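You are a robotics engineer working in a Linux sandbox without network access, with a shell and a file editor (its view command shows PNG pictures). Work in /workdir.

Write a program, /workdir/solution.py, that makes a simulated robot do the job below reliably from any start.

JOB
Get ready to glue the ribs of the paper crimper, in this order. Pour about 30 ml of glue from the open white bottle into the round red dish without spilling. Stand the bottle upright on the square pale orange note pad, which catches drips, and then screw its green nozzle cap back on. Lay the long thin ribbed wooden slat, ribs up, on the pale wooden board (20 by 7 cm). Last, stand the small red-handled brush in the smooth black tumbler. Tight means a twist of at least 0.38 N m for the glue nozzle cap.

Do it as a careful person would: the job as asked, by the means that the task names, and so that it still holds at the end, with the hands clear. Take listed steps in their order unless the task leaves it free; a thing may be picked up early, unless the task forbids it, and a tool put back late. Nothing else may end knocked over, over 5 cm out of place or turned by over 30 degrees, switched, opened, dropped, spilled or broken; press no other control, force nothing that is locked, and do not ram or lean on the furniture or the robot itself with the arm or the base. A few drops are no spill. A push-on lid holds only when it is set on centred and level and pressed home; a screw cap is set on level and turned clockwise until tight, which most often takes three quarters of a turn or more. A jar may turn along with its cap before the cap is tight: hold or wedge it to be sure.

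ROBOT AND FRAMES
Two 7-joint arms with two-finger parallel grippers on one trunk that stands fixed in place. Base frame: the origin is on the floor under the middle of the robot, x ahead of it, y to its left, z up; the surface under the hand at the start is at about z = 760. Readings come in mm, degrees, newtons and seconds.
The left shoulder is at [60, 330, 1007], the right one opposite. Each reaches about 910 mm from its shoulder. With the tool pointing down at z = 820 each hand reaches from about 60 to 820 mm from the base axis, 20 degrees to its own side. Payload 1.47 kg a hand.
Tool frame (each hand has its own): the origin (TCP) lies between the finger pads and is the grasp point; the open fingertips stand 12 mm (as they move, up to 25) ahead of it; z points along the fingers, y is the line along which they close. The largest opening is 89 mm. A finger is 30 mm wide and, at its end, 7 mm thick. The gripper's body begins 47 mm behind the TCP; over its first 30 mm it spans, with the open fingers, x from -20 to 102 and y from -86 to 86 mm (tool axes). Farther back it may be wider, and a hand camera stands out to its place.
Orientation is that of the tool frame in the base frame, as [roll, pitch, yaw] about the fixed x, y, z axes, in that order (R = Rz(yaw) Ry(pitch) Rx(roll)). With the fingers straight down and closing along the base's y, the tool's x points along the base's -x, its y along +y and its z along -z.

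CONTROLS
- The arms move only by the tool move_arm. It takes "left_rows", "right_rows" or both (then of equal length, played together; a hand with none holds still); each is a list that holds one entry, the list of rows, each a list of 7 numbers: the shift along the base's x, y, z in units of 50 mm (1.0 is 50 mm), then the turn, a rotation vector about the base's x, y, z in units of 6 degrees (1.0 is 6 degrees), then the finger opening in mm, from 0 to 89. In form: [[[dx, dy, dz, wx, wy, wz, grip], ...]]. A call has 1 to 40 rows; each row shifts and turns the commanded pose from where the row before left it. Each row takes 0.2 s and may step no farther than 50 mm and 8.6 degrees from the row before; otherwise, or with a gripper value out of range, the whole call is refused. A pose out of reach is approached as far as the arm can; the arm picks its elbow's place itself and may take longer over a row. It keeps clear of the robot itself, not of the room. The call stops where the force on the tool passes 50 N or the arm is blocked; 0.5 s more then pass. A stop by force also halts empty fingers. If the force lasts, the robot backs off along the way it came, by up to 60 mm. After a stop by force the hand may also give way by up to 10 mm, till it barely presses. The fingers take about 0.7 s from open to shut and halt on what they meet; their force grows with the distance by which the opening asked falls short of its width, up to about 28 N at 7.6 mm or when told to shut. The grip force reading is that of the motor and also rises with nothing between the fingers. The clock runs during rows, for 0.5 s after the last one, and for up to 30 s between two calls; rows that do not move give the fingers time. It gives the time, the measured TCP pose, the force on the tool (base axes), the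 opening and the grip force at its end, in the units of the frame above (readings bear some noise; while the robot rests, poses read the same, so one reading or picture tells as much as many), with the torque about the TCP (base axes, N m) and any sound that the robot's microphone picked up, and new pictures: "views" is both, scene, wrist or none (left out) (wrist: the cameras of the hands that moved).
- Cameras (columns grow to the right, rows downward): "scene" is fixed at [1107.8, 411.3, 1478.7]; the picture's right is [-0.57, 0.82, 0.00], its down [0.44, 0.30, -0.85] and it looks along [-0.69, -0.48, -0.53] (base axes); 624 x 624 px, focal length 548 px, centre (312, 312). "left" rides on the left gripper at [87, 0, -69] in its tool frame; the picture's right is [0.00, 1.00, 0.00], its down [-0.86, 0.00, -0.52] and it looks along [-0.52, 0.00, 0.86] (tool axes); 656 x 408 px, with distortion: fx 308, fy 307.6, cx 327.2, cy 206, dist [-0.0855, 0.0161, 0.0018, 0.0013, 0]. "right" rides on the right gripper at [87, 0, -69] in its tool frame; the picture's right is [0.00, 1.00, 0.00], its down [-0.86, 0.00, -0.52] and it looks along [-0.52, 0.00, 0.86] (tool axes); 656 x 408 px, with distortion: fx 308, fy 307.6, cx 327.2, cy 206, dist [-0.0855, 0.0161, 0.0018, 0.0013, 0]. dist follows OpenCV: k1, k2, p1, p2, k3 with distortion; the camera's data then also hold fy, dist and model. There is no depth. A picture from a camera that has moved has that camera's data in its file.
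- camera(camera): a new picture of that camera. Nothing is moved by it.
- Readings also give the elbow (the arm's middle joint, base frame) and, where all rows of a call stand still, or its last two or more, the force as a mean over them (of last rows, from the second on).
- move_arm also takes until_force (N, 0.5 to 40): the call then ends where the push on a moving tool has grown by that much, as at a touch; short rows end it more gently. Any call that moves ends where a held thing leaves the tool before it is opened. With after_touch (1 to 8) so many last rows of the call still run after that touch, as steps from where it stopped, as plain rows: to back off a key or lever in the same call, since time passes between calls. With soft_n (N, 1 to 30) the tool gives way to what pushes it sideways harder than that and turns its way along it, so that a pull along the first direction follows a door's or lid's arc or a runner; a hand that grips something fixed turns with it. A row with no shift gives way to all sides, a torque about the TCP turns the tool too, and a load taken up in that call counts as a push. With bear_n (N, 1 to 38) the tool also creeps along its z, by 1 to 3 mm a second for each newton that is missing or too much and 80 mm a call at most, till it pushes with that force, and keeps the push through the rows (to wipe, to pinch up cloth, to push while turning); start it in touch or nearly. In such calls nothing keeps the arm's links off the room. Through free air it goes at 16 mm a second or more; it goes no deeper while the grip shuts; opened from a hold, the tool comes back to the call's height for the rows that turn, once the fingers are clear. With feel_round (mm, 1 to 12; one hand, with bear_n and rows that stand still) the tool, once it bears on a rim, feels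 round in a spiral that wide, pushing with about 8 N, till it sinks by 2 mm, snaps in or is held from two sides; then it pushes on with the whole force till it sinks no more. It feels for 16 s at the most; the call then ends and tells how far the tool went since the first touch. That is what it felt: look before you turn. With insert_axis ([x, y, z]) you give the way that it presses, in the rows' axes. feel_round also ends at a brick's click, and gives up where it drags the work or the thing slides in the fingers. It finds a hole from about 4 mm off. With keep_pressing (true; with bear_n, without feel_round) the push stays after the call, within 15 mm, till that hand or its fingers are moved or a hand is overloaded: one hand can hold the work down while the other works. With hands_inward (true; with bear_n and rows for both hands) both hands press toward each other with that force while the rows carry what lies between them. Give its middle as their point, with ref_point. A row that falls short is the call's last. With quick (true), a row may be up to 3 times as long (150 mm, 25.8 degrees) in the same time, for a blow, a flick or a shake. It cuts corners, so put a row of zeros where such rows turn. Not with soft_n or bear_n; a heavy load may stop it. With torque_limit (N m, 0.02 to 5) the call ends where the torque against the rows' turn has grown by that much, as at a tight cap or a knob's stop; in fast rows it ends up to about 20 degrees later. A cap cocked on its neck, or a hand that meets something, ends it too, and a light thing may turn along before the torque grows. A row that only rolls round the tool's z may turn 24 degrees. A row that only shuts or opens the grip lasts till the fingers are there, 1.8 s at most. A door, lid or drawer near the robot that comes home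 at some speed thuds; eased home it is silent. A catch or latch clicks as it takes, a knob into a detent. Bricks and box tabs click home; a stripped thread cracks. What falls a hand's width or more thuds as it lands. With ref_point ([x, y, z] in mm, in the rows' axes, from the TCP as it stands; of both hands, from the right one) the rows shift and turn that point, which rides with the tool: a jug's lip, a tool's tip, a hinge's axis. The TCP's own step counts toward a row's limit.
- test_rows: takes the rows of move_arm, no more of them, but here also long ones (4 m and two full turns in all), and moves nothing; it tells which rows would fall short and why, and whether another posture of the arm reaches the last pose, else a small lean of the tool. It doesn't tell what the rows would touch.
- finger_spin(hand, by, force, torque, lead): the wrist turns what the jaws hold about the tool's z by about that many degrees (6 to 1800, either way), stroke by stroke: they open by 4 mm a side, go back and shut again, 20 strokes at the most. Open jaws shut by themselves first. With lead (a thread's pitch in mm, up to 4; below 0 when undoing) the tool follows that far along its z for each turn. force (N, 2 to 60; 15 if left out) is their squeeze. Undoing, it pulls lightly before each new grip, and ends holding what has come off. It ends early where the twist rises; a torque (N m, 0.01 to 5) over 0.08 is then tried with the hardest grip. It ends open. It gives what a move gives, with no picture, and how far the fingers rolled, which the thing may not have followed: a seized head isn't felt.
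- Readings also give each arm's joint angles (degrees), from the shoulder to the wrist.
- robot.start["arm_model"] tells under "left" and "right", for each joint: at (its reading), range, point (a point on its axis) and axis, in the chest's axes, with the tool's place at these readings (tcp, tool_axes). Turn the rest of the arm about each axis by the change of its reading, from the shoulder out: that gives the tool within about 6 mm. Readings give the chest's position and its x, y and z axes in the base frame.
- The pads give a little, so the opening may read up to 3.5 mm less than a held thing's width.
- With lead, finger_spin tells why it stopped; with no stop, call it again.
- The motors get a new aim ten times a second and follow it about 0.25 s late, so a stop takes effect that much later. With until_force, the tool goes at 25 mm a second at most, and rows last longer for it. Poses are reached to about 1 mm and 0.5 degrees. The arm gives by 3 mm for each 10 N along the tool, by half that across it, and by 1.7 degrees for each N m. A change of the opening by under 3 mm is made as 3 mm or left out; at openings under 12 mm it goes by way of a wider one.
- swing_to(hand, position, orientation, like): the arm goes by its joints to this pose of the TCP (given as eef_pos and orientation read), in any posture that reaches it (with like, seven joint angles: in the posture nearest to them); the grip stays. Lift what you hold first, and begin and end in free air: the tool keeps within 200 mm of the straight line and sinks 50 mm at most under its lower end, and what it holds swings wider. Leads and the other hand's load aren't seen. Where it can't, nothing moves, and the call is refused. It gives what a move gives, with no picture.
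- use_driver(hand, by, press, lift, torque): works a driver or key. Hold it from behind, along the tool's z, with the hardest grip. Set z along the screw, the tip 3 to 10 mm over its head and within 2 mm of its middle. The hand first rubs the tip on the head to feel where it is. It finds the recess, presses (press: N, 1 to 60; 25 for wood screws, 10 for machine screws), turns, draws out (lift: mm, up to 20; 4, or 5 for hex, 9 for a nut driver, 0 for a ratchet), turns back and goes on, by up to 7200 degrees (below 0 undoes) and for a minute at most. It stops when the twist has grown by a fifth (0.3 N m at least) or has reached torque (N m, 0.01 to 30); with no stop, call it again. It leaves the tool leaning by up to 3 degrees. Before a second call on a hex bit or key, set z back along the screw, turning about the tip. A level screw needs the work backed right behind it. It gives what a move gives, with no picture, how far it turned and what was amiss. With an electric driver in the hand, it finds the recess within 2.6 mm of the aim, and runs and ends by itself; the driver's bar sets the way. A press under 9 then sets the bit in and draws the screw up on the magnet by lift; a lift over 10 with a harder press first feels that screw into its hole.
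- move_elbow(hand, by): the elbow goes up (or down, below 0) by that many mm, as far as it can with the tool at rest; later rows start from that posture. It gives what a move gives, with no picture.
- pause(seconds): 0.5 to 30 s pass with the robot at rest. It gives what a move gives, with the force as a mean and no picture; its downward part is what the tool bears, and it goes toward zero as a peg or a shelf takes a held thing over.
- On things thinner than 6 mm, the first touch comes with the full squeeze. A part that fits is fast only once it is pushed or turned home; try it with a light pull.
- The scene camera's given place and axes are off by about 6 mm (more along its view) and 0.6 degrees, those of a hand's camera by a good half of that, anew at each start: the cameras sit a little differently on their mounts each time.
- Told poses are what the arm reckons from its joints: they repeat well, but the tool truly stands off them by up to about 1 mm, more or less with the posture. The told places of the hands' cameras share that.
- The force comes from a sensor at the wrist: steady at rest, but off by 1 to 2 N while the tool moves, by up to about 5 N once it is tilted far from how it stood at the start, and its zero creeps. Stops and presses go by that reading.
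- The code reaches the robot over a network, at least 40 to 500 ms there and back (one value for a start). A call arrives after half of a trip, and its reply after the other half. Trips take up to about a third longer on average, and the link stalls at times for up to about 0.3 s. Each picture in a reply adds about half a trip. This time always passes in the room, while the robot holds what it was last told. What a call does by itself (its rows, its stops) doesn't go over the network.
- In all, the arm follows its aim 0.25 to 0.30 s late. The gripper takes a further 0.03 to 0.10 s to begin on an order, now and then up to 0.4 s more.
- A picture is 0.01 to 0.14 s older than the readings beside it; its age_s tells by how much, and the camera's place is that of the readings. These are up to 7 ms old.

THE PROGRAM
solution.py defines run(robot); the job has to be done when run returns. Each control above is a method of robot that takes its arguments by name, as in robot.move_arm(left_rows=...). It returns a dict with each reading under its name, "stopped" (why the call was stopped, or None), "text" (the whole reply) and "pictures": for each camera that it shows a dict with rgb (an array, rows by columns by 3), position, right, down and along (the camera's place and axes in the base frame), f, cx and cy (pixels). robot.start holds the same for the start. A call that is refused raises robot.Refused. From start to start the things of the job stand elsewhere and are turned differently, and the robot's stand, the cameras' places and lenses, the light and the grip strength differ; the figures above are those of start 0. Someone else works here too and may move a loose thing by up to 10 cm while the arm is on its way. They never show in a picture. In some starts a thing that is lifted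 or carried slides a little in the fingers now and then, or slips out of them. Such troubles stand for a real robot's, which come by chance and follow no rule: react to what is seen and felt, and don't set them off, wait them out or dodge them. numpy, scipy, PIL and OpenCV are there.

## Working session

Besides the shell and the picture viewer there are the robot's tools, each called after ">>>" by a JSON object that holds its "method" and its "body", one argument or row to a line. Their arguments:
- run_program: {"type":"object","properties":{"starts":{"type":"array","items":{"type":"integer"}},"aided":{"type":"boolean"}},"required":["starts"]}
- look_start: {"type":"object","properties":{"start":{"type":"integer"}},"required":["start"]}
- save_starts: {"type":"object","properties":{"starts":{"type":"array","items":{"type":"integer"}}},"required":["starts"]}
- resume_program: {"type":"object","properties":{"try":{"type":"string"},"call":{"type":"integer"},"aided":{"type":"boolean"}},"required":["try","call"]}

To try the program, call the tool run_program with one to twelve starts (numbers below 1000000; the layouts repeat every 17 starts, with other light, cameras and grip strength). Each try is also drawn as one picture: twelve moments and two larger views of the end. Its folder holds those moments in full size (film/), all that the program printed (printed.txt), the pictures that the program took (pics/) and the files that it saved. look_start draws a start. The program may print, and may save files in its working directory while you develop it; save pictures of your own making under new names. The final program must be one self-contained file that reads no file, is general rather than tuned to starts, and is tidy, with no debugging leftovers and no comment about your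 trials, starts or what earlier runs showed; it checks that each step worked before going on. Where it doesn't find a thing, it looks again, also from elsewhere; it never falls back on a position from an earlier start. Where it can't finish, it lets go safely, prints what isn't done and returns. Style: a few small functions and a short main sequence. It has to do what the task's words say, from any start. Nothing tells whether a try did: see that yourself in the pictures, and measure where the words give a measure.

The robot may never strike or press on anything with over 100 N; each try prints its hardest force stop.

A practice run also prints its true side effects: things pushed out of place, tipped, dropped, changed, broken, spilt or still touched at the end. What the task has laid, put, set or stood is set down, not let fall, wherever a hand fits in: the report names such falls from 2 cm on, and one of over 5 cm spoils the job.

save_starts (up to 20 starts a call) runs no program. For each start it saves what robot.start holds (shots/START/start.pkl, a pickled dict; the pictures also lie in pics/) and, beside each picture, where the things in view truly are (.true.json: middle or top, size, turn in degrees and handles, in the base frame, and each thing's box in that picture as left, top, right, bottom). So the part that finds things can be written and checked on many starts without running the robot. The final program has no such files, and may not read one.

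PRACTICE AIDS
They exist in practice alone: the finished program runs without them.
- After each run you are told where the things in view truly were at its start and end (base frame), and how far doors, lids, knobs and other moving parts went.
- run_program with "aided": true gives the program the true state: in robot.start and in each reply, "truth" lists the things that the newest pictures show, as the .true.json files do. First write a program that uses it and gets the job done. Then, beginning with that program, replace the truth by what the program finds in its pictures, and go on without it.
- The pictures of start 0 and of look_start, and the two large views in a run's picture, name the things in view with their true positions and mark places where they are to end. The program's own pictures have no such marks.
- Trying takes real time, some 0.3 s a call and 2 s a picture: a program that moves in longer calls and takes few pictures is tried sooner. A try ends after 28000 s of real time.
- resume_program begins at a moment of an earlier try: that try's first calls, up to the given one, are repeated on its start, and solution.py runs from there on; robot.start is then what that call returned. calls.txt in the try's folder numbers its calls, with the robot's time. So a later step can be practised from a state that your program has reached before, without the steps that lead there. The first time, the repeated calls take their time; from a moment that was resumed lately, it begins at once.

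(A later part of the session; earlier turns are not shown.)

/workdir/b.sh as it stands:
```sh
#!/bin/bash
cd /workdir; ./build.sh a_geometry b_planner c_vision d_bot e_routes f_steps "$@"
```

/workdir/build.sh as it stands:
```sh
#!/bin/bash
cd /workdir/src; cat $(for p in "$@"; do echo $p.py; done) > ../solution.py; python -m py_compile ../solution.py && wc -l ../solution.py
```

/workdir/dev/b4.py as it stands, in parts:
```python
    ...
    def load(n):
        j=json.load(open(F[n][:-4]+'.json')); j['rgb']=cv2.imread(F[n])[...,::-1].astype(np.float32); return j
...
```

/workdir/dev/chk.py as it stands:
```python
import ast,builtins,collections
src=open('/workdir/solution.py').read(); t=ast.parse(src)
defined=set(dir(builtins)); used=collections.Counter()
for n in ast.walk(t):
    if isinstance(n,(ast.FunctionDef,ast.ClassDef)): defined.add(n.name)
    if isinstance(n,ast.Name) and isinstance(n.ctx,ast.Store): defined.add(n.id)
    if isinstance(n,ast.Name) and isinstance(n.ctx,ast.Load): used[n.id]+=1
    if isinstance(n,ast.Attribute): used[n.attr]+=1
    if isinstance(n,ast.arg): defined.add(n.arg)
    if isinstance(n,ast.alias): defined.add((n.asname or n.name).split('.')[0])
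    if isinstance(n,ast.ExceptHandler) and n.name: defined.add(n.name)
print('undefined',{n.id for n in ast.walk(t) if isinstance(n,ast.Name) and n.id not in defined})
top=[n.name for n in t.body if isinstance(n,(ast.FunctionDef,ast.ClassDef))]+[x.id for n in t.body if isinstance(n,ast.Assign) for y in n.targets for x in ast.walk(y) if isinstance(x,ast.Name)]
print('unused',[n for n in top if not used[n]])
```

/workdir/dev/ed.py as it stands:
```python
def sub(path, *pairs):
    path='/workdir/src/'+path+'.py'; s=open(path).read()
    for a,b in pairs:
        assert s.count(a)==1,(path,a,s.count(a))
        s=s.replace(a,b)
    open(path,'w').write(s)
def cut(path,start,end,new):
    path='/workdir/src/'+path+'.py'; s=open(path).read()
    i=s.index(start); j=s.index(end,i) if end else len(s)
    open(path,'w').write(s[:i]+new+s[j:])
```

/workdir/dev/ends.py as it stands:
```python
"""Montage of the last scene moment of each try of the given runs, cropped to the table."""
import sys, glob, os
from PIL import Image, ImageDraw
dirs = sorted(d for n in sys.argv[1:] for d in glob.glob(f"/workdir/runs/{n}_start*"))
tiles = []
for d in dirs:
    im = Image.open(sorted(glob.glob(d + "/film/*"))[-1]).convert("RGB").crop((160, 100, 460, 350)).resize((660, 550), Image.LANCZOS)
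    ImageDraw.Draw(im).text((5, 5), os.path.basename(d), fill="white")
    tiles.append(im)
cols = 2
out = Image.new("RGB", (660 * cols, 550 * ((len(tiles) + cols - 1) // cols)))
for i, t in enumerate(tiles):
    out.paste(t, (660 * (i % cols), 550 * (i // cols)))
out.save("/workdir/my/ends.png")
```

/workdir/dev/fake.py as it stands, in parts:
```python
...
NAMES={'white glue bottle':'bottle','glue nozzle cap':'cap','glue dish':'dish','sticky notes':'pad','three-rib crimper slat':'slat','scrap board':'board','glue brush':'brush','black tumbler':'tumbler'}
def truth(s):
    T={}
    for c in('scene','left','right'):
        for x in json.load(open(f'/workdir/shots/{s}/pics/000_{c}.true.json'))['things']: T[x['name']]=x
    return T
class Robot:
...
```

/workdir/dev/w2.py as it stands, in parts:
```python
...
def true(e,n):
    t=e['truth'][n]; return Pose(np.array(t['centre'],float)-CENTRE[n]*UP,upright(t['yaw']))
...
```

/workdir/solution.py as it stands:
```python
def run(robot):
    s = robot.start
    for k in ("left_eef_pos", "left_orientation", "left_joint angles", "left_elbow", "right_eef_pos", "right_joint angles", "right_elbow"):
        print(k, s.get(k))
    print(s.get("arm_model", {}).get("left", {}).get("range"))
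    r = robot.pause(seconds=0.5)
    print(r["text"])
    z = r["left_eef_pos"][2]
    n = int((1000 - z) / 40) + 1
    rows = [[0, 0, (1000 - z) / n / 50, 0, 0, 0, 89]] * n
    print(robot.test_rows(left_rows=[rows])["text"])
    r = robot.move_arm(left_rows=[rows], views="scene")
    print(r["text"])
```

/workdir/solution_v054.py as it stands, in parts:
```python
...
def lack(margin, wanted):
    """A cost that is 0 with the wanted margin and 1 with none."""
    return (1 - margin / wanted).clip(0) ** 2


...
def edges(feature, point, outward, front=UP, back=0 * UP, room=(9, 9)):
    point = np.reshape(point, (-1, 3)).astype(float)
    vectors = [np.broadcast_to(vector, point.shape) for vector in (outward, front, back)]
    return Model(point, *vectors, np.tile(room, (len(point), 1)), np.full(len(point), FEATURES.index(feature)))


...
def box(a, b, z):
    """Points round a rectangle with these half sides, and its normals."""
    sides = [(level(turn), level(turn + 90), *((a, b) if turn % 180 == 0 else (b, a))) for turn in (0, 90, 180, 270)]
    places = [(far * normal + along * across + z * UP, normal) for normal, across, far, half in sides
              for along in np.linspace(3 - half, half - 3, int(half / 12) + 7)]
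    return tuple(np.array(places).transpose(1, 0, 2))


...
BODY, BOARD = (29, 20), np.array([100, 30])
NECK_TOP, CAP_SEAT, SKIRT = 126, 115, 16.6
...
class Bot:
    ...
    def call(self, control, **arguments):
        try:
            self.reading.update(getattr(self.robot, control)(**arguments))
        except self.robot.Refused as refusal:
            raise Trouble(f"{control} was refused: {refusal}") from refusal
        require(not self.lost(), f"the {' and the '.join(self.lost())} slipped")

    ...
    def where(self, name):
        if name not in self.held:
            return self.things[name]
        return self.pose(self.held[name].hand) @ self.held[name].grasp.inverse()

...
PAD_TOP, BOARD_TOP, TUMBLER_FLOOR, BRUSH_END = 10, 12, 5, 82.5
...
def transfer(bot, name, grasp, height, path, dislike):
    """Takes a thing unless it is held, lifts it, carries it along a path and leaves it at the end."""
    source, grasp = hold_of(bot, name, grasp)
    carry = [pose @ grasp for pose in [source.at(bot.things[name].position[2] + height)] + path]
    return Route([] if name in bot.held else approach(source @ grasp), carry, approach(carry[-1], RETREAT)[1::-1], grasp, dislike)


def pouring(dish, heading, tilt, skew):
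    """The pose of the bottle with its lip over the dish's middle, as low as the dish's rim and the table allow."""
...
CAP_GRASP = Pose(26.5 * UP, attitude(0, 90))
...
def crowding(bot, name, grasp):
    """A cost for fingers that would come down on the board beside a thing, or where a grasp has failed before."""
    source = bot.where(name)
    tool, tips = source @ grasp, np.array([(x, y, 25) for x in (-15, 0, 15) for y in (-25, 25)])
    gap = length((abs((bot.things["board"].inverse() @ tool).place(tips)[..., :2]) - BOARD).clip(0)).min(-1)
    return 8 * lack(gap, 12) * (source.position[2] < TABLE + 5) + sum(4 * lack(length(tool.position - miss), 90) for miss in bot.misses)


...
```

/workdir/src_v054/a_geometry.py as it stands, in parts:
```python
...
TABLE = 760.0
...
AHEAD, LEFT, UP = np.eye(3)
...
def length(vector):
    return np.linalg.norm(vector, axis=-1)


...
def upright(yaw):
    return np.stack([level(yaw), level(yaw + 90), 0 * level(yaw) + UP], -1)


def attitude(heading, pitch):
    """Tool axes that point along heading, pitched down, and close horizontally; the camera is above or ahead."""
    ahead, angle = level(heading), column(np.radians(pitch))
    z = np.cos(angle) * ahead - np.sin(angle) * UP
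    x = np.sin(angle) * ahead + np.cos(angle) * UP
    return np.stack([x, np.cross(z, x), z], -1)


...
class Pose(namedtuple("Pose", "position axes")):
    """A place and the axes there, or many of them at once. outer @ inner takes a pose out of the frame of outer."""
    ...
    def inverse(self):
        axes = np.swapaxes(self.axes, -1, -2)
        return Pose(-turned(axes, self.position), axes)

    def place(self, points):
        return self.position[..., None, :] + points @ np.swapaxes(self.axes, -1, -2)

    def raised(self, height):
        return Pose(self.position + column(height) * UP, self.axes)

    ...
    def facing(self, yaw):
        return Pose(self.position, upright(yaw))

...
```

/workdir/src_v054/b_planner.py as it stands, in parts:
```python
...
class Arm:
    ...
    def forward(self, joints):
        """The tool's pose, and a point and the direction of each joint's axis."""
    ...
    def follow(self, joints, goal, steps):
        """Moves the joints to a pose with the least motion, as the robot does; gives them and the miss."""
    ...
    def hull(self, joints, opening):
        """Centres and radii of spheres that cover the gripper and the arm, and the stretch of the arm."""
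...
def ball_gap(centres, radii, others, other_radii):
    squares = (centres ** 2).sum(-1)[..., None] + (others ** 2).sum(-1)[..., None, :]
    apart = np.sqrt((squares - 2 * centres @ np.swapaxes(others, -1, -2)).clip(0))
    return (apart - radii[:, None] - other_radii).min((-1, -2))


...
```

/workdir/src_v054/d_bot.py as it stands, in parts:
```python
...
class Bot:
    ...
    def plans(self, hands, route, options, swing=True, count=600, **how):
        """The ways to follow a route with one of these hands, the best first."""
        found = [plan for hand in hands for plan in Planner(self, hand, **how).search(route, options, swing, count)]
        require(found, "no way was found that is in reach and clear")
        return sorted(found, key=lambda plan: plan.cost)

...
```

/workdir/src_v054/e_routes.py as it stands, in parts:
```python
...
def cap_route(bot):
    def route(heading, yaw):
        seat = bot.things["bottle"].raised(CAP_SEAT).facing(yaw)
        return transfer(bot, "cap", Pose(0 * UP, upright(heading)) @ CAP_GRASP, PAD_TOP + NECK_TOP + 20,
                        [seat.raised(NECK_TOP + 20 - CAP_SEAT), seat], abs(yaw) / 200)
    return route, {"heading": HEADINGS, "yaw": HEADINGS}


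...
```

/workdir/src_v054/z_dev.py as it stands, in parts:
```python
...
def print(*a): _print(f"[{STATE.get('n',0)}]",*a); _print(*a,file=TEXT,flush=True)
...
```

```bash
cd /workdir/dev && export OMP_NUM_THREADS=1 OPENBLAS_NUM_THREADS=1 && python - <<'EOF'
from ed import sub
sub('c_vision',
 ('BODY, BOARD = (29, 20), np.array([100, 30])','BODY, BOARD, PAD = (29, 20), np.array([100, 30]), np.array([38, 38])'),
 ('edges("orange", *box(38, 38, 10))','edges("orange", *box(*PAD, 10))'))
old='''def crowding(bot, name, grasp):
    """A cost for fingers that would come down on the board beside a thing, or where a grasp has failed before."""
    source = bot.where(name)
    tool, tips = source @ grasp, np.array([(x, y, 25) for x in (-15, 0, 15) for y in (-25, 25)])
    gap = length((abs((bot.things["board"].inverse() @ tool).place(tips)[..., :2]) - BOARD).clip(0)).min(-1)
    return 8 * lack(gap, 12) * (source.position[2] < TABLE + 5) + sum(4 * lack(length(tool.position - miss), 90) for miss in bot.misses)


'''
new='''def crowding(bot, name, grasp):
    """A cost for fingers that would come down on the board or the pad beside a thing, or where a grasp has failed before."""
    source = bot.where(name)
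    tool, tips = source @ grasp, np.array([(x, y, 25) for x in (-15, 0, 15) for y in (-26, 26)])
    gaps = [length((abs((bot.things[slab].inverse() @ tool).place(tips)[..., :2]) - size).clip(0)).min(-1)
            for slab, size in (("board", BOARD), ("pad", PAD)) if slab in bot.things and source.position[2] < TABLE + 5]
    return sum(8 * lack(gap, 12) for gap in gaps) + sum(4 * lack(length(tool.position - miss), 90) for miss in bot.misses)


'''
sub('e_routes',(old,''),('def pouring(',new+'def pouring('),
 ('''        seat = bot.things["bottle"].raised(CAP_SEAT).facing(yaw)
        return transfer(bot, "cap", Pose(0 * UP, upright(heading)) @ CAP_GRASP, PAD_TOP + NECK_TOP + 20,
                        [seat.raised(NECK_TOP + 20 - CAP_SEAT), seat], abs(yaw) / 200)
''','''        seat, grasp = bot.things["bottle"].raised(CAP_SEAT).facing(yaw), Pose(0 * UP, upright(heading)) @ CAP_GRASP
        return transfer(bot, "cap", grasp, PAD_TOP + NECK_TOP + 20, [seat.raised(NECK_TOP + 20 - CAP_SEAT), seat],
                        crowding(bot, "cap", grasp) + abs(yaw) / 200)
'''))
sub('f_steps',
 ('def go_to(bot, hand, position, pitch):','def go_to(bot, hand, position, pitch, **how):'),
 ('{"heading": np.arange(-20, 21, 10)}, count=200)','{"heading": np.arange(-20, 21, 10)}, count=200, **how)'),
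 ('go_to(bot, hand, place, 90)','go_to(bot, hand, place, 90, room=150)'),
 ('bot.call("pause", seconds=3)','bot.call("pause", seconds=10)'))
EOF
cd .. && ./b.sh && python dev/chk.py && diff solution_v054.py solution.py; cat src/a_geometry.py; sed -n 1,60p dev/fake.py
```

```text
1431 ../solution.py
undefined set()
unused ['run']
482c482
< BODY, BOARD = (29, 20), np.array([100, 30])
---
> BODY, BOARD, PAD = (29, 20), np.array([100, 30]), np.array([38, 38])
493c493
<     "pad": edges("orange", *box(38, 38, 10)),
---
>     "pad": edges("orange", *box(*PAD, 10)),
788a789,797
> def crowding(bot, name, grasp):
>     """A cost for fingers that would come down on the board or the pad beside a thing, or where a grasp has failed before."""
>     source = bot.where(name)
>     tool, tips = source @ grasp, np.array([(x, y, 25) for x in (-15, 0, 15) for y in (-26, 26)])
>     gaps = [length((abs((bot.things[slab].inverse() @ tool).place(tips)[..., :2]) - size).clip(0)).min(-1)
>             for slab, size in (("board", BOARD), ("pad", PAD)) if slab in bot.things and source.position[2] < TABLE + 5]
>     return sum(8 * lack(gap, 12) for gap in gaps) + sum(4 * lack(length(tool.position - miss), 90) for miss in bot.misses)
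> 
> 
827,829c836,838
<         seat = bot.things["bottle"].raised(CAP_SEAT).facing(yaw)
<         return transfer(bot, "cap", Pose(0 * UP, upright(heading)) @ CAP_GRASP, PAD_TOP + NECK_TOP + 20,
<                         [seat.raised(NECK_TOP + 20 - CAP_SEAT), seat], abs(yaw) / 200)
---
>         seat, grasp = bot.things["bottle"].raised(CAP_SEAT).facing(yaw), Pose(0 * UP, upright(heading)) @ CAP_GRASP
>         return transfer(bot, "cap", grasp, PAD_TOP + NECK_TOP + 20, [seat.raised(NECK_TOP + 20 - CAP_SEAT), seat],
>                         crowding(bot, "cap", grasp) + abs(yaw) / 200)
860,867d868
< def crowding(bot, name, grasp):
<     """A cost for fingers that would come down on the board beside a thing, or where a grasp has failed before."""
<     source = bot.where(name)
<     tool, tips = source @ grasp, np.array([(x, y, 25) for x in (-15, 0, 15) for y in (-25, 25)])
<     gap = length((abs((bot.things["board"].inverse() @ tool).place(tips)[..., :2]) - BOARD).clip(0)).min(-1)
<     return 8 * lack(gap, 12) * (source.position[2] < TABLE + 5) + sum(4 * lack(length(tool.position - miss), 90) for miss in bot.misses)
< 
< 
931c932
< def go_to(bot, hand, position, pitch):
---
> def go_to(bot, hand, position, pitch, **how):
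934c935
<     bot.swing([hand], route, {"heading": np.arange(-20, 21, 10)}, count=200)
---
>     bot.swing([hand], route, {"heading": np.arange(-20, 21, 10)}, count=200, **how)
940c941
<         go_to(bot, hand, place, 90)
---
>         go_to(bot, hand, place, 90, room=150)
1148c1149
<         bot.call("pause", seconds=3)
---
>         bot.call("pause", seconds=10)
"""Gets ready to glue the crimper's ribs: pours glue, caps the bottle, lays out the slat, stands up the brush.

Lengths are in mm and angles in degrees. A thing's frame has its origin under its middle, x along it and z up.
"""
from collections import namedtuple
from contextlib import suppress
from copy import copy

import cv2
import numpy as np
from scipy import ndimage
from scipy.spatial.transform import Rotation

TABLE = 760.0
HOVER = TABLE + 250
HANDS = ("left", "right")
OPEN = 89.0
AHEAD, LEFT, UP = np.eye(3)
RANDOM = np.random.default_rng(0)


class Trouble(Exception):
    """A step did not go as planned and has to be begun again."""


def require(condition, complaint):
    if not condition:
        raise Trouble(complaint)


# ---------------------------------------------------------------- geometry

def column(value):
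    return np.asarray(value, float)[..., None]


def length(vector):
    return np.linalg.norm(vector, axis=-1)


def level(heading):
    """The horizontal unit vector with this heading."""
    angle = np.radians(heading)
    return np.stack([np.cos(angle), np.sin(angle), 0 * angle], -1)


def bearing(vector):
    return np.degrees(np.arctan2(vector[..., 1], vector[..., 0]))


def wrap(angle, period=360):
    return (angle + period / 2) % period - period / 2


def upright(yaw):
    return np.stack([level(yaw), level(yaw + 90), 0 * level(yaw) + UP], -1)


def attitude(heading, pitch):
    """Tool axes that point along heading, pitched down, and close horizontally; the camera is above or ahead."""
    ahead, angle = level(heading), column(np.radians(pitch))
    z = np.cos(angle) * ahead - np.sin(angle) * UP
    x = np.sin(angle) * ahead + np.cos(angle) * UP
    return np.stack([x, np.cross(z, x), z], -1)


def turned(axes, vector):
    return np.einsum("...ij,...j->...i", axes, vector)


def turn_between(first, second):
    return Rotation.from_matrix(second @ np.swapaxes(first, -1, -2)).as_rotvec(degrees=True)


def turn_matrix(vector):
    return Rotation.from_rotvec(vector, degrees=True).as_matrix()


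class Pose(namedtuple("Pose", "position axes")):
    """A place and the axes there, or many of them at once. outer @ inner takes a pose out of the frame of outer."""

    def __matmul__(self, inner):
        return Pose(self.position + turned(self.axes, inner.position), self.axes @ inner.axes)

    def inverse(self):
        axes = np.swapaxes(self.axes, -1, -2)
        return Pose(-turned(axes, self.position), axes)

    def place(self, points):
        return self.position[..., None, :] + points @ np.swapaxes(self.axes, -1, -2)

    def raised(self, height):
        return Pose(self.position + column(height) * UP, self.axes)

    def at(self, z):
        return self.raised(z - self.position[..., 2])

    def back(self, distance):
        return Pose(self.position - distance * self.axes[..., 2], self.axes)

    def facing(self, yaw):
        return Pose(self.position, upright(yaw))

    @property
    def yaw(self):
        return bearing(self.axes[..., 1]) - 90

    @property
    def heading(self):
        """Of a tool: the heading of its attitude."""
        return self.yaw + 180

import sys,pickle,json,time
sys.path.insert(0,'/workdir/dev')
import numpy as np
NAMES={'white glue bottle':'bottle','glue nozzle cap':'cap','glue dish':'dish','sticky notes':'pad','three-rib crimper slat':'slat','scrap board':'board','glue brush':'brush','black tumbler':'tumbler'}
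def truth(s):
    T={}
    for c in('scene','left','right'):
        for x in json.load(open(f'/workdir/shots/{s}/pics/000_{c}.true.json'))['things']: T[x['name']]=x
    return T
class Robot:
    class Refused(Exception): pass
    def __init__(s,n): s.start=pickle.load(open(f'/workdir/shots/{n}/start.pkl','rb'))
def source(*parts):
    return ''.join(open(f'/workdir/src/{p}.py').read() for p in parts)
```

```bash
cd /workdir && export OMP_NUM_THREADS=1 OPENBLAS_NUM_THREADS=1 && ls shots | tr '\n' ' '; python - <<'EOF'
import json
print(json.load(open('/workdir/shots/11/pics/000_scene.true.json'))['things'][0])
EOF
sed -n 1,40p dev/p10.py
```

```text
0 1 10 11 12 13 14 15 16 2 3 4 5 6 7 8 9 {'name': 'white glue bottle', 'centre': [756.0, -6.0, 823.0], 'size': [58.0, 40.0, 126.0], 'yaw': 85.0, 'tilt': 0, 'foot_top_z': [760.0, 886.0], 'box': [394, 371, 433, 437]}
from p4 import *
def cap_route2(bot,hold):
    def route(heading,side):
        seat=bot.things['bottle'].raised(CAP_SEAT).facing(hold.heading+side)
        r=transfer(bot,'cap',Pose(0*UP,upright(heading))@CAP_GRASP,150,[],0,0)
        return r._replace(carry=r.carry+[seat.raised(30)@CAP_GRASP,seat@CAP_GRASP],leave=[seat.facing(hold.heading+side+t)@CAP_GRASP for t in(45,-45)])
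    return route,{'heading':HEADINGS,'side':[0,180]}
for s in map(int,sys.argv[1:]):
    b=setup(s); t=b.things
    r,o=bottle_route(b,True); pl=show('bottle',lambda:b.plans(HANDS,r,o,handled='bottle',into='dish',count=1500))
    R=r(**pl.choice); h=pl.hand; put(b,h,pl.first,40); walk(b,h,R.take+R.carry[:-2]); b.held['bottle']=Held(h,R.grasp)
    r,o=bottle_route(b,False); pl=b.plans([h],r,o,swing=False,handled='bottle')[0]
    t['bottle']=t['pad'].raised(10).facing(pl.choice['stand']-b.held['bottle'].grasp.heading); repark(b)
    print(s,'pad',t['pad'].position[:2].round(),'cap',t['cap'].position[:2].round(),'yaw',round(t['bottle'].yaw))
    for hand in HANDS:
        for side in(0,180):
            try:
                route,options=hold_route(b,[side]); plan=b.plans([hand],route,options,count=400,handled='bottle')[0]
            except Trouble: continue
            hold=route(**plan.choice).take[-1]; c=[]
            for f in(lambda:b.plans([other_hand(hand)],*screw_route(b,hold),beside=plan.last,**AT_NECK),
                     lambda:b.plans([other_hand(hand)],*cap_route2(b,hold),beside=plan.last,handled='cap',into='bottle',opening=50,room=15)):
                try: c.append(round(f()[0].cost,1))
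                except Trouble: c.append(None)
            print('    ',hand,side,round(wrap(hold.heading)),'hold',round(plan.cost,1),'screw, fetch',c)
```

```bash
cd /workdir && export OMP_NUM_THREADS=1 OPENBLAS_NUM_THREADS=1 && cat > dev/b6.py <<'EOF'
import sys,time,importlib
sys.path.insert(0,'/workdir/dev'); sys.path.insert(0,'/workdir')
from fake import *
import solution as N, solution_v054 as O
def setup(S,s):
    b=S.Bot(Robot(s)); T=truth(s)
    for k,x in T.items():
        if k in NAMES: b.things[NAMES[k]]=S.Pose(np.array([*x['centre'][:2],760.]),S.upright(x['yaw']))
    return b
def gap(S,b,grasp):
    tool=b.things['cap']@grasp; tips=np.array([(x,y,25) for x in(-15,0,15) for y in(-28,28)])
    return min(S.length((abs((b.things[k].inverse()@tool).place(tips)[...,:2])-z).clip(0)).min() for k,z in(('board',N.BOARD),('pad',N.PAD)))
for s in range(17):
    line=f'{s:2d}'
    for S in (O,N):
        b=setup(S,s)
        if not {'cap','pad','board'}<=b.things.keys(): line+=' missing'; continue
        for h in S.HANDS:
            p=b.plans([h],lambda heading:S.Route([S.Pose(S.PARKING*[1,b.arms[h].sign,1],S.attitude(heading,90))],dislike=abs(heading)/30),{'heading':np.arange(-20,21,10)},count=200,**({'room':150} if S is N else {}))[0]
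            b.reading[h+'_joint angles']=p.first; el=b.arms[h].forward(p.first[None])[1][0,3]; line+=f' {h[0]} {p.cost:.1f} elbow y {el[1]:4.0f}'
        b.things['bottle']=b.things['pad'].raised(10)
        r,o=S.cap_route(b); t=time.time(); p=b.plans(S.HANDS,r,o,handled='cap',into='bottle',opening=42)[0]
        line+=f' cap cost {p.cost:.1f} gap {gap(S,b,r(**p.choice).grasp):3.0f} |'
    print(line,flush=True)
EOF
python dev/b6.py
```

```text
 0 l 0.2 elbow y  296 r 0.3 elbow y -504 cap cost 0.2 gap  71 | l 0.2 elbow y  296 r 0.3 elbow y -504 cap cost 0.2 gap  71 |
 1 l 0.2 elbow y  419 r 0.2 elbow y -373 cap cost 0.2 gap  25 | l 0.2 elbow y  419 r 0.2 elbow y -373 cap cost 0.2 gap  25 |
 2 l 0.3 elbow y  340 r 0.2 elbow y -399 cap cost 0.2 gap  83 | l 0.3 elbow y  340 r 0.2 elbow y -399 cap cost 0.2 gap  83 |
 3 l 0.2 elbow y  294 r 0.2 elbow y -404 cap cost 0.2 gap 125 | l 0.2 elbow y  294 r 0.2 elbow y -404 cap cost 0.2 gap 125 |
 4 l 0.2 elbow y  317 r 0.2 elbow y -362 cap cost 0.2 gap 114 | l 0.2 elbow y  317 r 0.2 elbow y -362 cap cost 0.2 gap 114 |
 5 l 0.2 elbow y  399 r 0.2 elbow y -323 cap cost 0.2 gap  23 | l 0.2 elbow y  399 r 0.2 elbow y -323 cap cost 0.2 gap  23 |
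 6 l 0.2 elbow y  294 r 0.2 elbow y -315 cap cost 0.2 gap  70 | l 0.2 elbow y  294 r 0.2 elbow y -315 cap cost 0.2 gap  70 |
 7 l 0.2 elbow y  425 r 0.3 elbow y -526 cap cost 0.2 gap  16 | l 0.2 elbow y  425 r 0.3 elbow y -526 cap cost 0.2 gap  16 |
 8 l 0.2 elbow y  273 r 0.2 elbow y -574 cap cost 0.2 gap 161 | l 0.2 elbow y  273 r 0.2 elbow y -574 cap cost 0.2 gap 161 |
 9 l 0.2 elbow y  369 r 0.2 elbow y -401 cap cost 0.2 gap  56 | l 0.2 elbow y  369 r 0.2 elbow y -401 cap cost 0.2 gap  56 |
10 l 0.2 elbow y  324 r 0.2 elbow y -468 cap cost 0.2 gap  63 | l 0.2 elbow y  324 r 0.2 elbow y -468 cap cost 0.2 gap  63 |
11 l 0.2 elbow y  395 r 0.2 elbow y -357 cap cost 0.1 gap   2 | l 0.2 elbow y  395 r 0.2 elbow y -357 cap cost 0.3 gap  24 |
12 l 0.3 elbow y  277 r 0.2 elbow y -387 cap cost 0.2 gap 158 | l 0.3 elbow y  277 r 0.2 elbow y -387 cap cost 0.2 gap 158 |
13 l 0.2 elbow y  326 r 0.2 elbow y -418 cap cost 0.2 gap  33 | l 0.2 elbow y  326 r 0.2 elbow y -418 cap cost 0.2 gap  33 |
14 l 0.2 elbow y  288 r 0.2 elbow y -412 cap cost 0.3 gap  32 | l 0.2 elbow y  288 r 0.2 elbow y -412 cap cost 0.3 gap  32 |
15 l 0.2 elbow y  381 r 0.2 elbow y -367 cap cost 0.3 gap 129 | l 0.2 elbow y  381 r 0.2 elbow y -367 cap cost 0.3 gap 129 |
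16 l 0.2 elbow y  305 r 0.2 elbow y -315 cap cost 0.2 gap 127 | l 0.2 elbow y  305 r 0.2 elbow y -315 cap cost 0.2 gap 127 |
```

```bash
cd /workdir && export OMP_NUM_THREADS=1 OPENBLAS_NUM_THREADS=1 && cat > dev/b7.py <<'EOF'
import sys,time
sys.path.insert(0,'/workdir/dev'); sys.path.insert(0,'/workdir')
from fake import *
import solution as S
b=S.Bot(Robot(10)); L=np.array([73.3,20.7,10.5,118.8,-46.2,83.9,148.7]); R=np.array([-62.0,-33.4,20.9,123.0,11.4,88.6,-44.6])
b.reading['left_joint angles']=L; b.reading['right_joint angles']=R
A=b.arms['left']; tool=A.forward(L[None])[0]; ups=[L]
for dz in (35,70,110,150): ups.append(A.follow(ups[-1][None],tool.raised(dz),6)[0][0])
def gaps(R): return [round(float(S.ball_gap(b.hull('right',R)[0],b.hull('right',R)[1],*b.hull('left',j)))) for j in ups]
print('as parked then',gaps(R))
for room in (40,150):
  for i in range(4):
    t=time.time(); p=b.plans(['right'],lambda heading:S.Route([S.Pose(S.PARKING*[1,-1,1],S.attitude(heading,90))],dislike=abs(heading)/30),{'heading':np.arange(-20,21,10)},count=200,room=room)[0]
    print(room,round(p.cost,1),p.first.round(),gaps(p.first),round(time.time()-t,1))
EOF
python dev/b7.py
```

```text
as parked then [56, 38, 28, 26, 16]
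40 0.0 [-62. -33.  21. 123.  11.  89. -45.] [56, 39, 28, 26, 16] 0.1
40 0.0 [-62. -33.  21. 123.  11.  89. -45.] [56, 39, 28, 26, 16] 0.1
40 0.0 [-62. -33.  21. 123.  11.  89. -45.] [56, 39, 28, 26, 16] 0.1
40 0.0 [-62. -33.  21. 123.  11.  89. -45.] [56, 39, 28, 26, 16] 0.1
150 1.0 [ -9. -32. -17. 123.  -9.  88. -23.] [107, 93, 85, 84, 91] 0.4
150 1.0 [ -9. -32. -17. 123.  -9.  88. -23.] [107, 93, 85, 84, 91] 0.4
150 1.0 [ -9. -32. -17. 123.  -9.  88. -23.] [107, 93, 85, 84, 91] 0.4
150 1.0 [ -9. -32. -17. 123.  -9.  88. -23.] [107, 93, 85, 84, 91] 0.4
```

```bash
cd /workdir && ./b.sh && cp solution.py solution_v059.py && rm -rf src_v059 && cp -r src src_v059
```

```text
1431 ../solution.py
```

>>> {"method": "run_program", "body": {
  "starts": [639,640,641,644]
}}

```text
start 639: the program ran to its end; ended at 616 s after 376 calls; force stops 0; side effects: none; picture: runs/059_start639/film.png
truly, at the start (base frame, mm): white glue bottle middle [718.0, -1.0, 823.0], turned -176.0 degrees; glue dish middle [438.0, 88.0, 783.0], turned 172.0 degrees; sticky notes middle [302.0, 9.0, 765.0], turned 30.0 degrees; three-rib crimper slat middle [695.0, -120.0, 762.0], turned -8.0 degrees; scrap board middle [531.0, -286.0, 766.0], turned -132.0 degrees; glue brush middle [302.0, -125.0, 765.0], turned 14.0 degrees; black tumbler middle [565.0, 100.0, 823.0], turned -70.0 degrees; glue nozzle cap middle [410.0, -50.0, 783.0], turned 90.0 degrees
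truly, at the end (base frame, mm): white glue bottle middle [301.0, 5.0, 833.0], turned -152.0 degrees; glue dish middle [438.0, 88.0, 783.0], turned 172.0 degrees; sticky notes middle [302.0, 9.0, 765.0], turned 30.0 degrees; three-rib crimper slat middle [529.0, -287.0, 774.0], turned -132.0 degrees; scrap board middle [531.0, -286.0, 766.0], turned -132.0 degrees; glue brush middle [561.0, 115.0, 847.0], turned 97.0 degrees; black tumbler middle [565.0, 100.0, 823.0], turned -70.0 degrees; glue stick cap middle [430.0, 480.0, 842.0], turned 90.0 degrees; glue stick middle [430.0, 480.0, 804.0], turned 90.0 degrees; bone folder middle [340.0, 530.0, 763.0], turned 90.0 degrees; finished prop bag middle [500.0, -600.0, 783.0]; yardstick middle [270.0, 650.0, 761.0], turned 90.0 degrees; spring clamp arm middle [382.0, 699.0, 773.0], turned to -0.0 degrees (shut 0.0, open 36.0); spring clamp middle [413.0, 695.0, 773.0], turned 90.0 degrees; stapler arm middle [535.0, 272.0, 801.0], turned to -0.0 degrees (shut 0.0, open 9.0); stapler middle [535.0, 270.0, 776.0], turned 98.0 degrees
truly, parts that move: stapler arm turns from 0 (shut) to 9 (open) degrees: -0 at the start, -0 to -0 on the way, -0 at the end; binder clip handle turns from 0 (shut) to 42 (open) degrees: -0 at the start, -0 to -0 on the way, -0 at the end; binder clip handle turns from 0 (shut) to 42 (open) degrees: -0 at the start, -0 to -0 on the way, -0 at the end; left glasses arm turns from 0 (shut) to 72 (open) degrees: 0 at the start, 0 to 0 on the way, 0 at the end; spring clamp arm turns from 0 (shut) to 36 (open) degrees: -0 at the start, -0 to -0 on the way, -0 at the end; binder clip handle turns from 0 (shut) to 42 (open) degrees: -0 at the start, -0 to -0 on the way, -0 at the end
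Beginning again: the left hand did not arrive.
Beginning again: the slat slipped.
Done, with about 32 ml of glue in the dish.

start 640: the program ran to its end; ended at 531 s after 340 calls; force stops 0; side effects: none; picture: runs/059_start640/film.png
truly, at the start (base frame, mm): white glue bottle middle [756.0, -6.0, 823.0], turned 85.0 degrees; glue dish middle [428.0, 214.0, 783.0], turned -169.0 degrees; sticky notes middle [407.0, -134.0, 765.0], turned -56.0 degrees; three-rib crimper slat middle [672.0, -131.0, 762.0], turned -99.0 degrees; scrap board middle [546.0, -136.0, 766.0], turned 105.0 degrees; glue brush middle [423.0, -313.0, 765.0], turned 164.0 degrees; black tumbler middle [775.0, 176.0, 823.0], turned 111.0 degrees; stapler arm middle [585.0, 272.0, 801.0], turned to -0.0 degrees (shut 0.0, open 9.0); glue nozzle cap middle [460.0, -50.0, 783.0], turned 90.0 degrees
truly, at the end (base frame, mm): white glue bottle middle [404.0, -135.0, 833.0], turned 97.0 degrees; glue dish middle [428.0, 214.0, 783.0], turned -169.0 degrees; sticky notes middle [408.0, -134.0, 765.0], turned -56.0 degrees; three-rib crimper slat middle [548.0, -139.0, 774.0], turned 105.0 degrees; scrap board middle [546.0, -136.0, 766.0], turned 105.0 degrees; glue brush middle [785.0, 191.0, 847.0], turned 51.0 degrees; black tumbler middle [775.0, 176.0, 823.0], turned 111.0 degrees; glue stick cap middle [480.0, 480.0, 842.0], turned 90.0 degrees; glue stick middle [480.0, 480.0, 804.0], turned 90.0 degrees; bone folder middle [390.0, 530.0, 763.0], turned 90.0 degrees; yardstick middle [320.0, 650.0, 761.0], turned 90.0 degrees; spring clamp arm middle [432.0, 699.0, 773.0], turned to -0.0 degrees (shut 0.0, open 36.0); finished prop bag middle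 [550.0, -600.0, 783.0]; spring clamp middle [463.0, 695.0, 773.0], turned 90.0 degrees; glue nozzle cap middle [404.0, -135.0, 907.0], turned 179.0 degrees
truly, parts that move: stapler arm turns from 0 (shut) to 9 (open) degrees: -0 at the start, -0 to -0 on the way, -0 at the end; binder clip handle turns from 0 (shut) to 42 (open) degrees: -0 at the start, -0 to -0 on the way, -0 at the end; binder clip handle turns from 0 (shut) to 42 (open) degrees: -0 at the start, -0 to -0 on the way, -0 at the end; binder clip handle turns from 0 (shut) to 42 (open) degrees: -0 at the start, -0 to -0 on the way, -0 at the end; spring clamp arm turns from 0 (shut) to 36 (open) degrees: -0 at the start, -0 to -0 on the way, -0 at the end; left glasses arm turns from 0 (shut) to 72 (open) degrees: 0 at the start, 0 to 0 on the way, 0 at the end
Done, with about 31 ml of glue in the dish.

start 641: the program ran to its end; ended at 574 s after 364 calls; force stops 0; side effects: none; picture: runs/059_start641/film.png
truly, at the start (base frame, mm): white glue bottle middle [522.0, -167.0, 823.0], turned -150.0 degrees; glue dish middle [411.0, 86.0, 783.0], turned 173.0 degrees; sticky notes middle [265.0, 144.0, 765.0], turned -94.0 degrees; three-rib crimper slat middle [634.0, -108.0, 762.0], turned -88.0 degrees; scrap board middle [542.0, -325.0, 766.0], turned -77.0 degrees; glue brush middle [334.0, -158.0, 765.0], turned -79.0 degrees; black tumbler middle [566.0, 114.0, 823.0], turned -65.0 degrees; glue nozzle cap middle [410.0, -50.0, 783.0], turned 90.0 degrees; stapler arm middle [535.0, 272.0, 801.0], turned to -0.0 degrees (shut 0.0, open 9.0); stapler middle [535.0, 270.0, 776.0], turned 98.0 degrees; eraser middle [640.0, 220.0, 766.0], turned 120.0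 degrees
truly, at the end (base frame, mm): white glue bottle middle [262.0, 150.0, 833.0], turned -95.0 degrees; glue dish middle [411.0, 86.0, 783.0], turned 173.0 degrees; sticky notes middle [265.0, 145.0, 765.0], turned -94.0 degrees; three-rib crimper slat middle [544.0, -322.0, 774.0], turned -76.0 degrees; scrap board middle [542.0, -325.0, 766.0], turned -77.0 degrees; glue brush middle [570.0, 95.0, 847.0], turned -77.0 degrees; black tumbler middle [566.0, 114.0, 823.0], turned -65.0 degrees; glue stick cap middle [430.0, 480.0, 842.0], turned 90.0 degrees; glue stick middle [430.0, 480.0, 804.0], turned 90.0 degrees; bone folder middle [340.0, 530.0, 763.0], turned 90.0 degrees; finished prop bag middle [500.0, -600.0, 783.0]; yardstick middle [270.0, 650.0, 761.0], turned 90.0 degrees; spring clamp arm middle [382.0, 699.0, 773.0], turned to -0.0 degrees (shut 0.0, open 36.0); spring clamp middle [413.0, 695.0, 773.0], turned 90.0 degrees; glue nozzle cap middle [262.0, 150.0, 907.0], turned -172.0 degrees; stapler arm middle [535.0, 272.0, 801.0], turned to -0.0 degrees (shut 0.0, open 9.0)
truly, parts that move: stapler arm turns from 0 (shut) to 9 (open) degrees: -0 at the start, -0 to -0 on the way, -0 at the end; binder clip handle turns from 0 (shut) to 42 (open) degrees: -0 at the start, -0 to -0 on the way, -0 at the end; binder clip handle turns from 0 (shut) to 42 (open) degrees: -0 at the start, -0 to -0 on the way, -0 at the end; left glasses arm turns from 0 (shut) to 72 (open) degrees: 0 at the start, 0 to 0 on the way, 0 at the end; spring clamp arm turns from 0 (shut) to 36 (open) degrees: -0 at the start, -0 to -0 on the way, -0 at the end; binder clip handle turns from 0 (shut) to 42 (open) degrees: -0 at the start, -0 to -0 on the way, -0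 at the end
Beginning again: the cap slipped.
Done, with about 30 ml of glue in the dish.

start 644: the program ran to its end; ended at 570 s after 331 calls; force stops 0; side effects: none; picture: runs/059_start644/film.png
truly, at the start (base frame, mm): white glue bottle middle [695.0, -51.0, 823.0], turned -56.0 degrees; glue dish middle [345.0, 28.0, 783.0], turned -94.0 degrees; sticky notes middle [490.0, 210.0, 765.0], turned 122.0 degrees; three-rib crimper slat middle [725.0, -251.0, 762.0], turned 95.0 degrees; scrap board middle [650.0, -241.0, 766.0], turned 93.0 degrees; glue brush middle [488.0, -206.0, 765.0], turned 123.0 degrees; black tumbler middle [552.0, 11.0, 823.0], turned 79.0 degrees; glue nozzle cap middle [460.0, -100.0, 783.0], turned 90.0 degrees; stapler arm middle [585.0, 222.0, 801.0], turned to -0.0 degrees (shut 0.0, open 9.0)
truly, at the end (base frame, mm): white glue bottle middle [491.0, 210.0, 833.0], turned -121.0 degrees; glue dish middle [345.0, 28.0, 783.0], turned -94.0 degrees; sticky notes middle [490.0, 210.0, 765.0], turned 122.0 degrees; three-rib crimper slat middle [650.0, -241.0, 774.0], turned -87.0 degrees; scrap board middle [650.0, -241.0, 766.0], turned 93.0 degrees; glue brush middle [545.0, -7.0, 847.0], turned -116.0 degrees; black tumbler middle [552.0, 11.0, 823.0], turned 79.0 degrees; glue stick cap middle [480.0, 430.0, 842.0], turned 90.0 degrees; glue stick middle [480.0, 430.0, 804.0], turned 90.0 degrees; bone folder middle [390.0, 480.0, 763.0], turned 90.0 degrees; yardstick middle [320.0, 600.0, 761.0], turned 90.0 degrees; spring clamp arm middle [432.0, 649.0, 773.0], turned to -0.0 degrees (shut 0.0, open 36.0); spring clamp middle [463.0, 645.0, 773.0], turned 90.0 degrees; glue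 nozzle cap middle [491.0, 210.0, 907.0], turned -172.0 degrees; finished prop bag middle [550.0, -650.0, 783.0]
truly, parts that move: stapler arm turns from 0 (shut) to 9 (open) degrees: -0 at the start, -0 to -0 on the way, -0 at the end; binder clip handle turns from 0 (shut) to 42 (open) degrees: -0 at the start, -0 to -0 on the way, -0 at the end; binder clip handle turns from 0 (shut) to 42 (open) degrees: -0 at the start, -0 to -0 on the way, -0 at the end; left glasses arm turns from 0 (shut) to 72 (open) degrees: 0 at the start, 0 to 0 on the way, 0 at the end; spring clamp arm turns from 0 (shut) to 36 (open) degrees: -0 at the start, -0 to -0 on the way, -0 at the end; binder clip handle turns from 0 (shut) to 42 (open) degrees: -0 at the start, -0 to -0 on the way, -0 at the end
Done, with about 32 ml of glue in the dish.
```

```bash
cd /workdir && python dev/ends.py 059; for s in 639; do echo == $s; awk '{printf "%s:%s:%s ", $1, $2, substr($4,1,4)} END {print ""}' runs/059_start$s/calls.txt | cut -d' ' -f100-320 | fold -w 220; done
```

```text
== 639
100:118.4:came 101:119.6:move 102:119.7:came 103:120.6:move 104:120.7:came 105:121.7:move 106:121.8:came 107:123.7:move 108:134.3:paus 109:135.3:move 110:138.1:move 111:139.3:move 112:142.2:move 113:146.3:swin 114:146.4:
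came 115:146.6:came 116:149.5:move 117:151.5:move 118:151.6:came 119:153.0:move 120:154.2:move 121:155.1:move 122:155.9:move 123:158.3:move 124:159.7:move 125:160.6:move 126:164.5:swin 127:165.3:move 128:166.9:move 129:1
68.5:move 130:169.3:move 131:172.8:swin 132:175.2:swin 133:175.3:came 134:177.5:swin 135:177.6:came 136:179.3:swin 137:179.4:came 138:181.2:swin 139:181.2:came 140:182.9:swin 141:183.0:came 142:184.9:swin 143:184.9:came 
144:186.7:swin 145:186.9:came 146:188.5:swin 147:188.5:came 148:191.0:swin 149:191.0:came 150:192.8:swin 151:192.8:came 152:195.4:swin 153:196.9:swin 154:228.8:swin 155:228.8:came 156:230.6:move 157:230.8:came 158:231.9:
move 159:232.0:came 160:233.1:move 161:233.2:came 162:234.3:move 163:235.9:move 164:237.9:move 165:239.7:move 166:239.8:came 167:240.7:move 168:240.8:came 169:241.8:move 170:243.9:move 171:244.9:move 172:246.2:move 173:2
47.0:move 174:248.2:move 175:251.0:swin 176:258.8:swin 177:258.9:came 178:260.9:move 179:260.9:came 180:262.1:move 181:262.2:came 182:263.2:move 183:263.2:came 184:264.4:move 185:266.2:move 186:266.3:came 187:269.7:swin 
188:271.7:move 189:272.6:move 190:274.6:move 191:279.0:move 192:280.8:move 193:283.9:move 194:285.1:move 195:289.5:move 196:291.4:move 197:294.4:move 198:295.4:move 199:299.7:move 200:300.7:move 201:303.5:move 202:304.6:
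move 203:305.7:move 204:307.1:move 205:308.9:move 206:309.8:move 207:311.0:move 208:315.3:swin 209:316.5:move 210:318.0:move 211:319.8:move 212:320.6:move 213:323.6:swin 214:326.5:swin 215:326.6:came 216:328.7:swin 217:3
28.8:came 218:331.1:swin 219:331.2:came 220:332.8:swin 221:332.9:came 222:334.8:swin 223:334.8:came 224:336.4:swin 225:336.5:came 226:338.2:swin 227:338.3:came 228:340.0:swin 229:340.1:came 230:341.7:swin 231:341.7:came 
232:343.3:swin 233:343.4:came 234:345.2:swin 235:347.1:swin 236:379.5:swin 237:379.5:came 238:381.3:move 239:381.4:came 240:382.6:move 241:382.7:came 242:383.9:move 243:383.9:came 244:384.9:move 245:386.0:move 246:388.9:
move 247:390.9:move 248:391.0:came 249:392.3:move 250:393.9:paus 251:394.7:move 252:395.6:move 253:396.4:move 254:398.2:move 255:399.4:move 256:400.9:move 257:402.3:move 258:404.8:swin 259:407.5:swin 260:407.6:came 261:4
09.7:swin 262:409.8:came 263:412.0:swin 264:412.0:came 265:413.6:swin 266:413.7:came 267:415.4:swin 268:415.4:came 269:417.0:swin 270:417.1:came 271:418.7:swin 272:418.7:came 273:420.2:swin 274:420.3:came 275:422.2:swin 
276:422.2:came 277:424.0:swin 278:424.0:came 279:425.9:swin 280:427.8:swin 281:460.7:swin 282:460.8:came 283:463.6:move 284:463.7:came 285:464.9:move 286:464.9:came 287:466.1:move 288:466.2:came 289:467.3:move 290:468.2:
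move 291:471.1:move 292:472.1:move 293:472.2:came 294:473.5:move 295:478.6:move 296:479.4:move 297:481.8:move 298:482.8:move 299:484.1:move 300:485.5:move 301:486.7:move 302:490.1:swin 303:493.1:swin 304:493.2:came 305:4
95.6:swin 306:495.7:came 307:498.2:swin 308:498.3:came 309:499.6:swin 310:499.7:came 311:501.2:swin 312:501.3:came 313:503.1:swin 314:503.1:came 315:504.7:swin 316:504.8:came 317:506.5:swin 318:506.6:came 319:508.8:swin 
320:508.9:came
```

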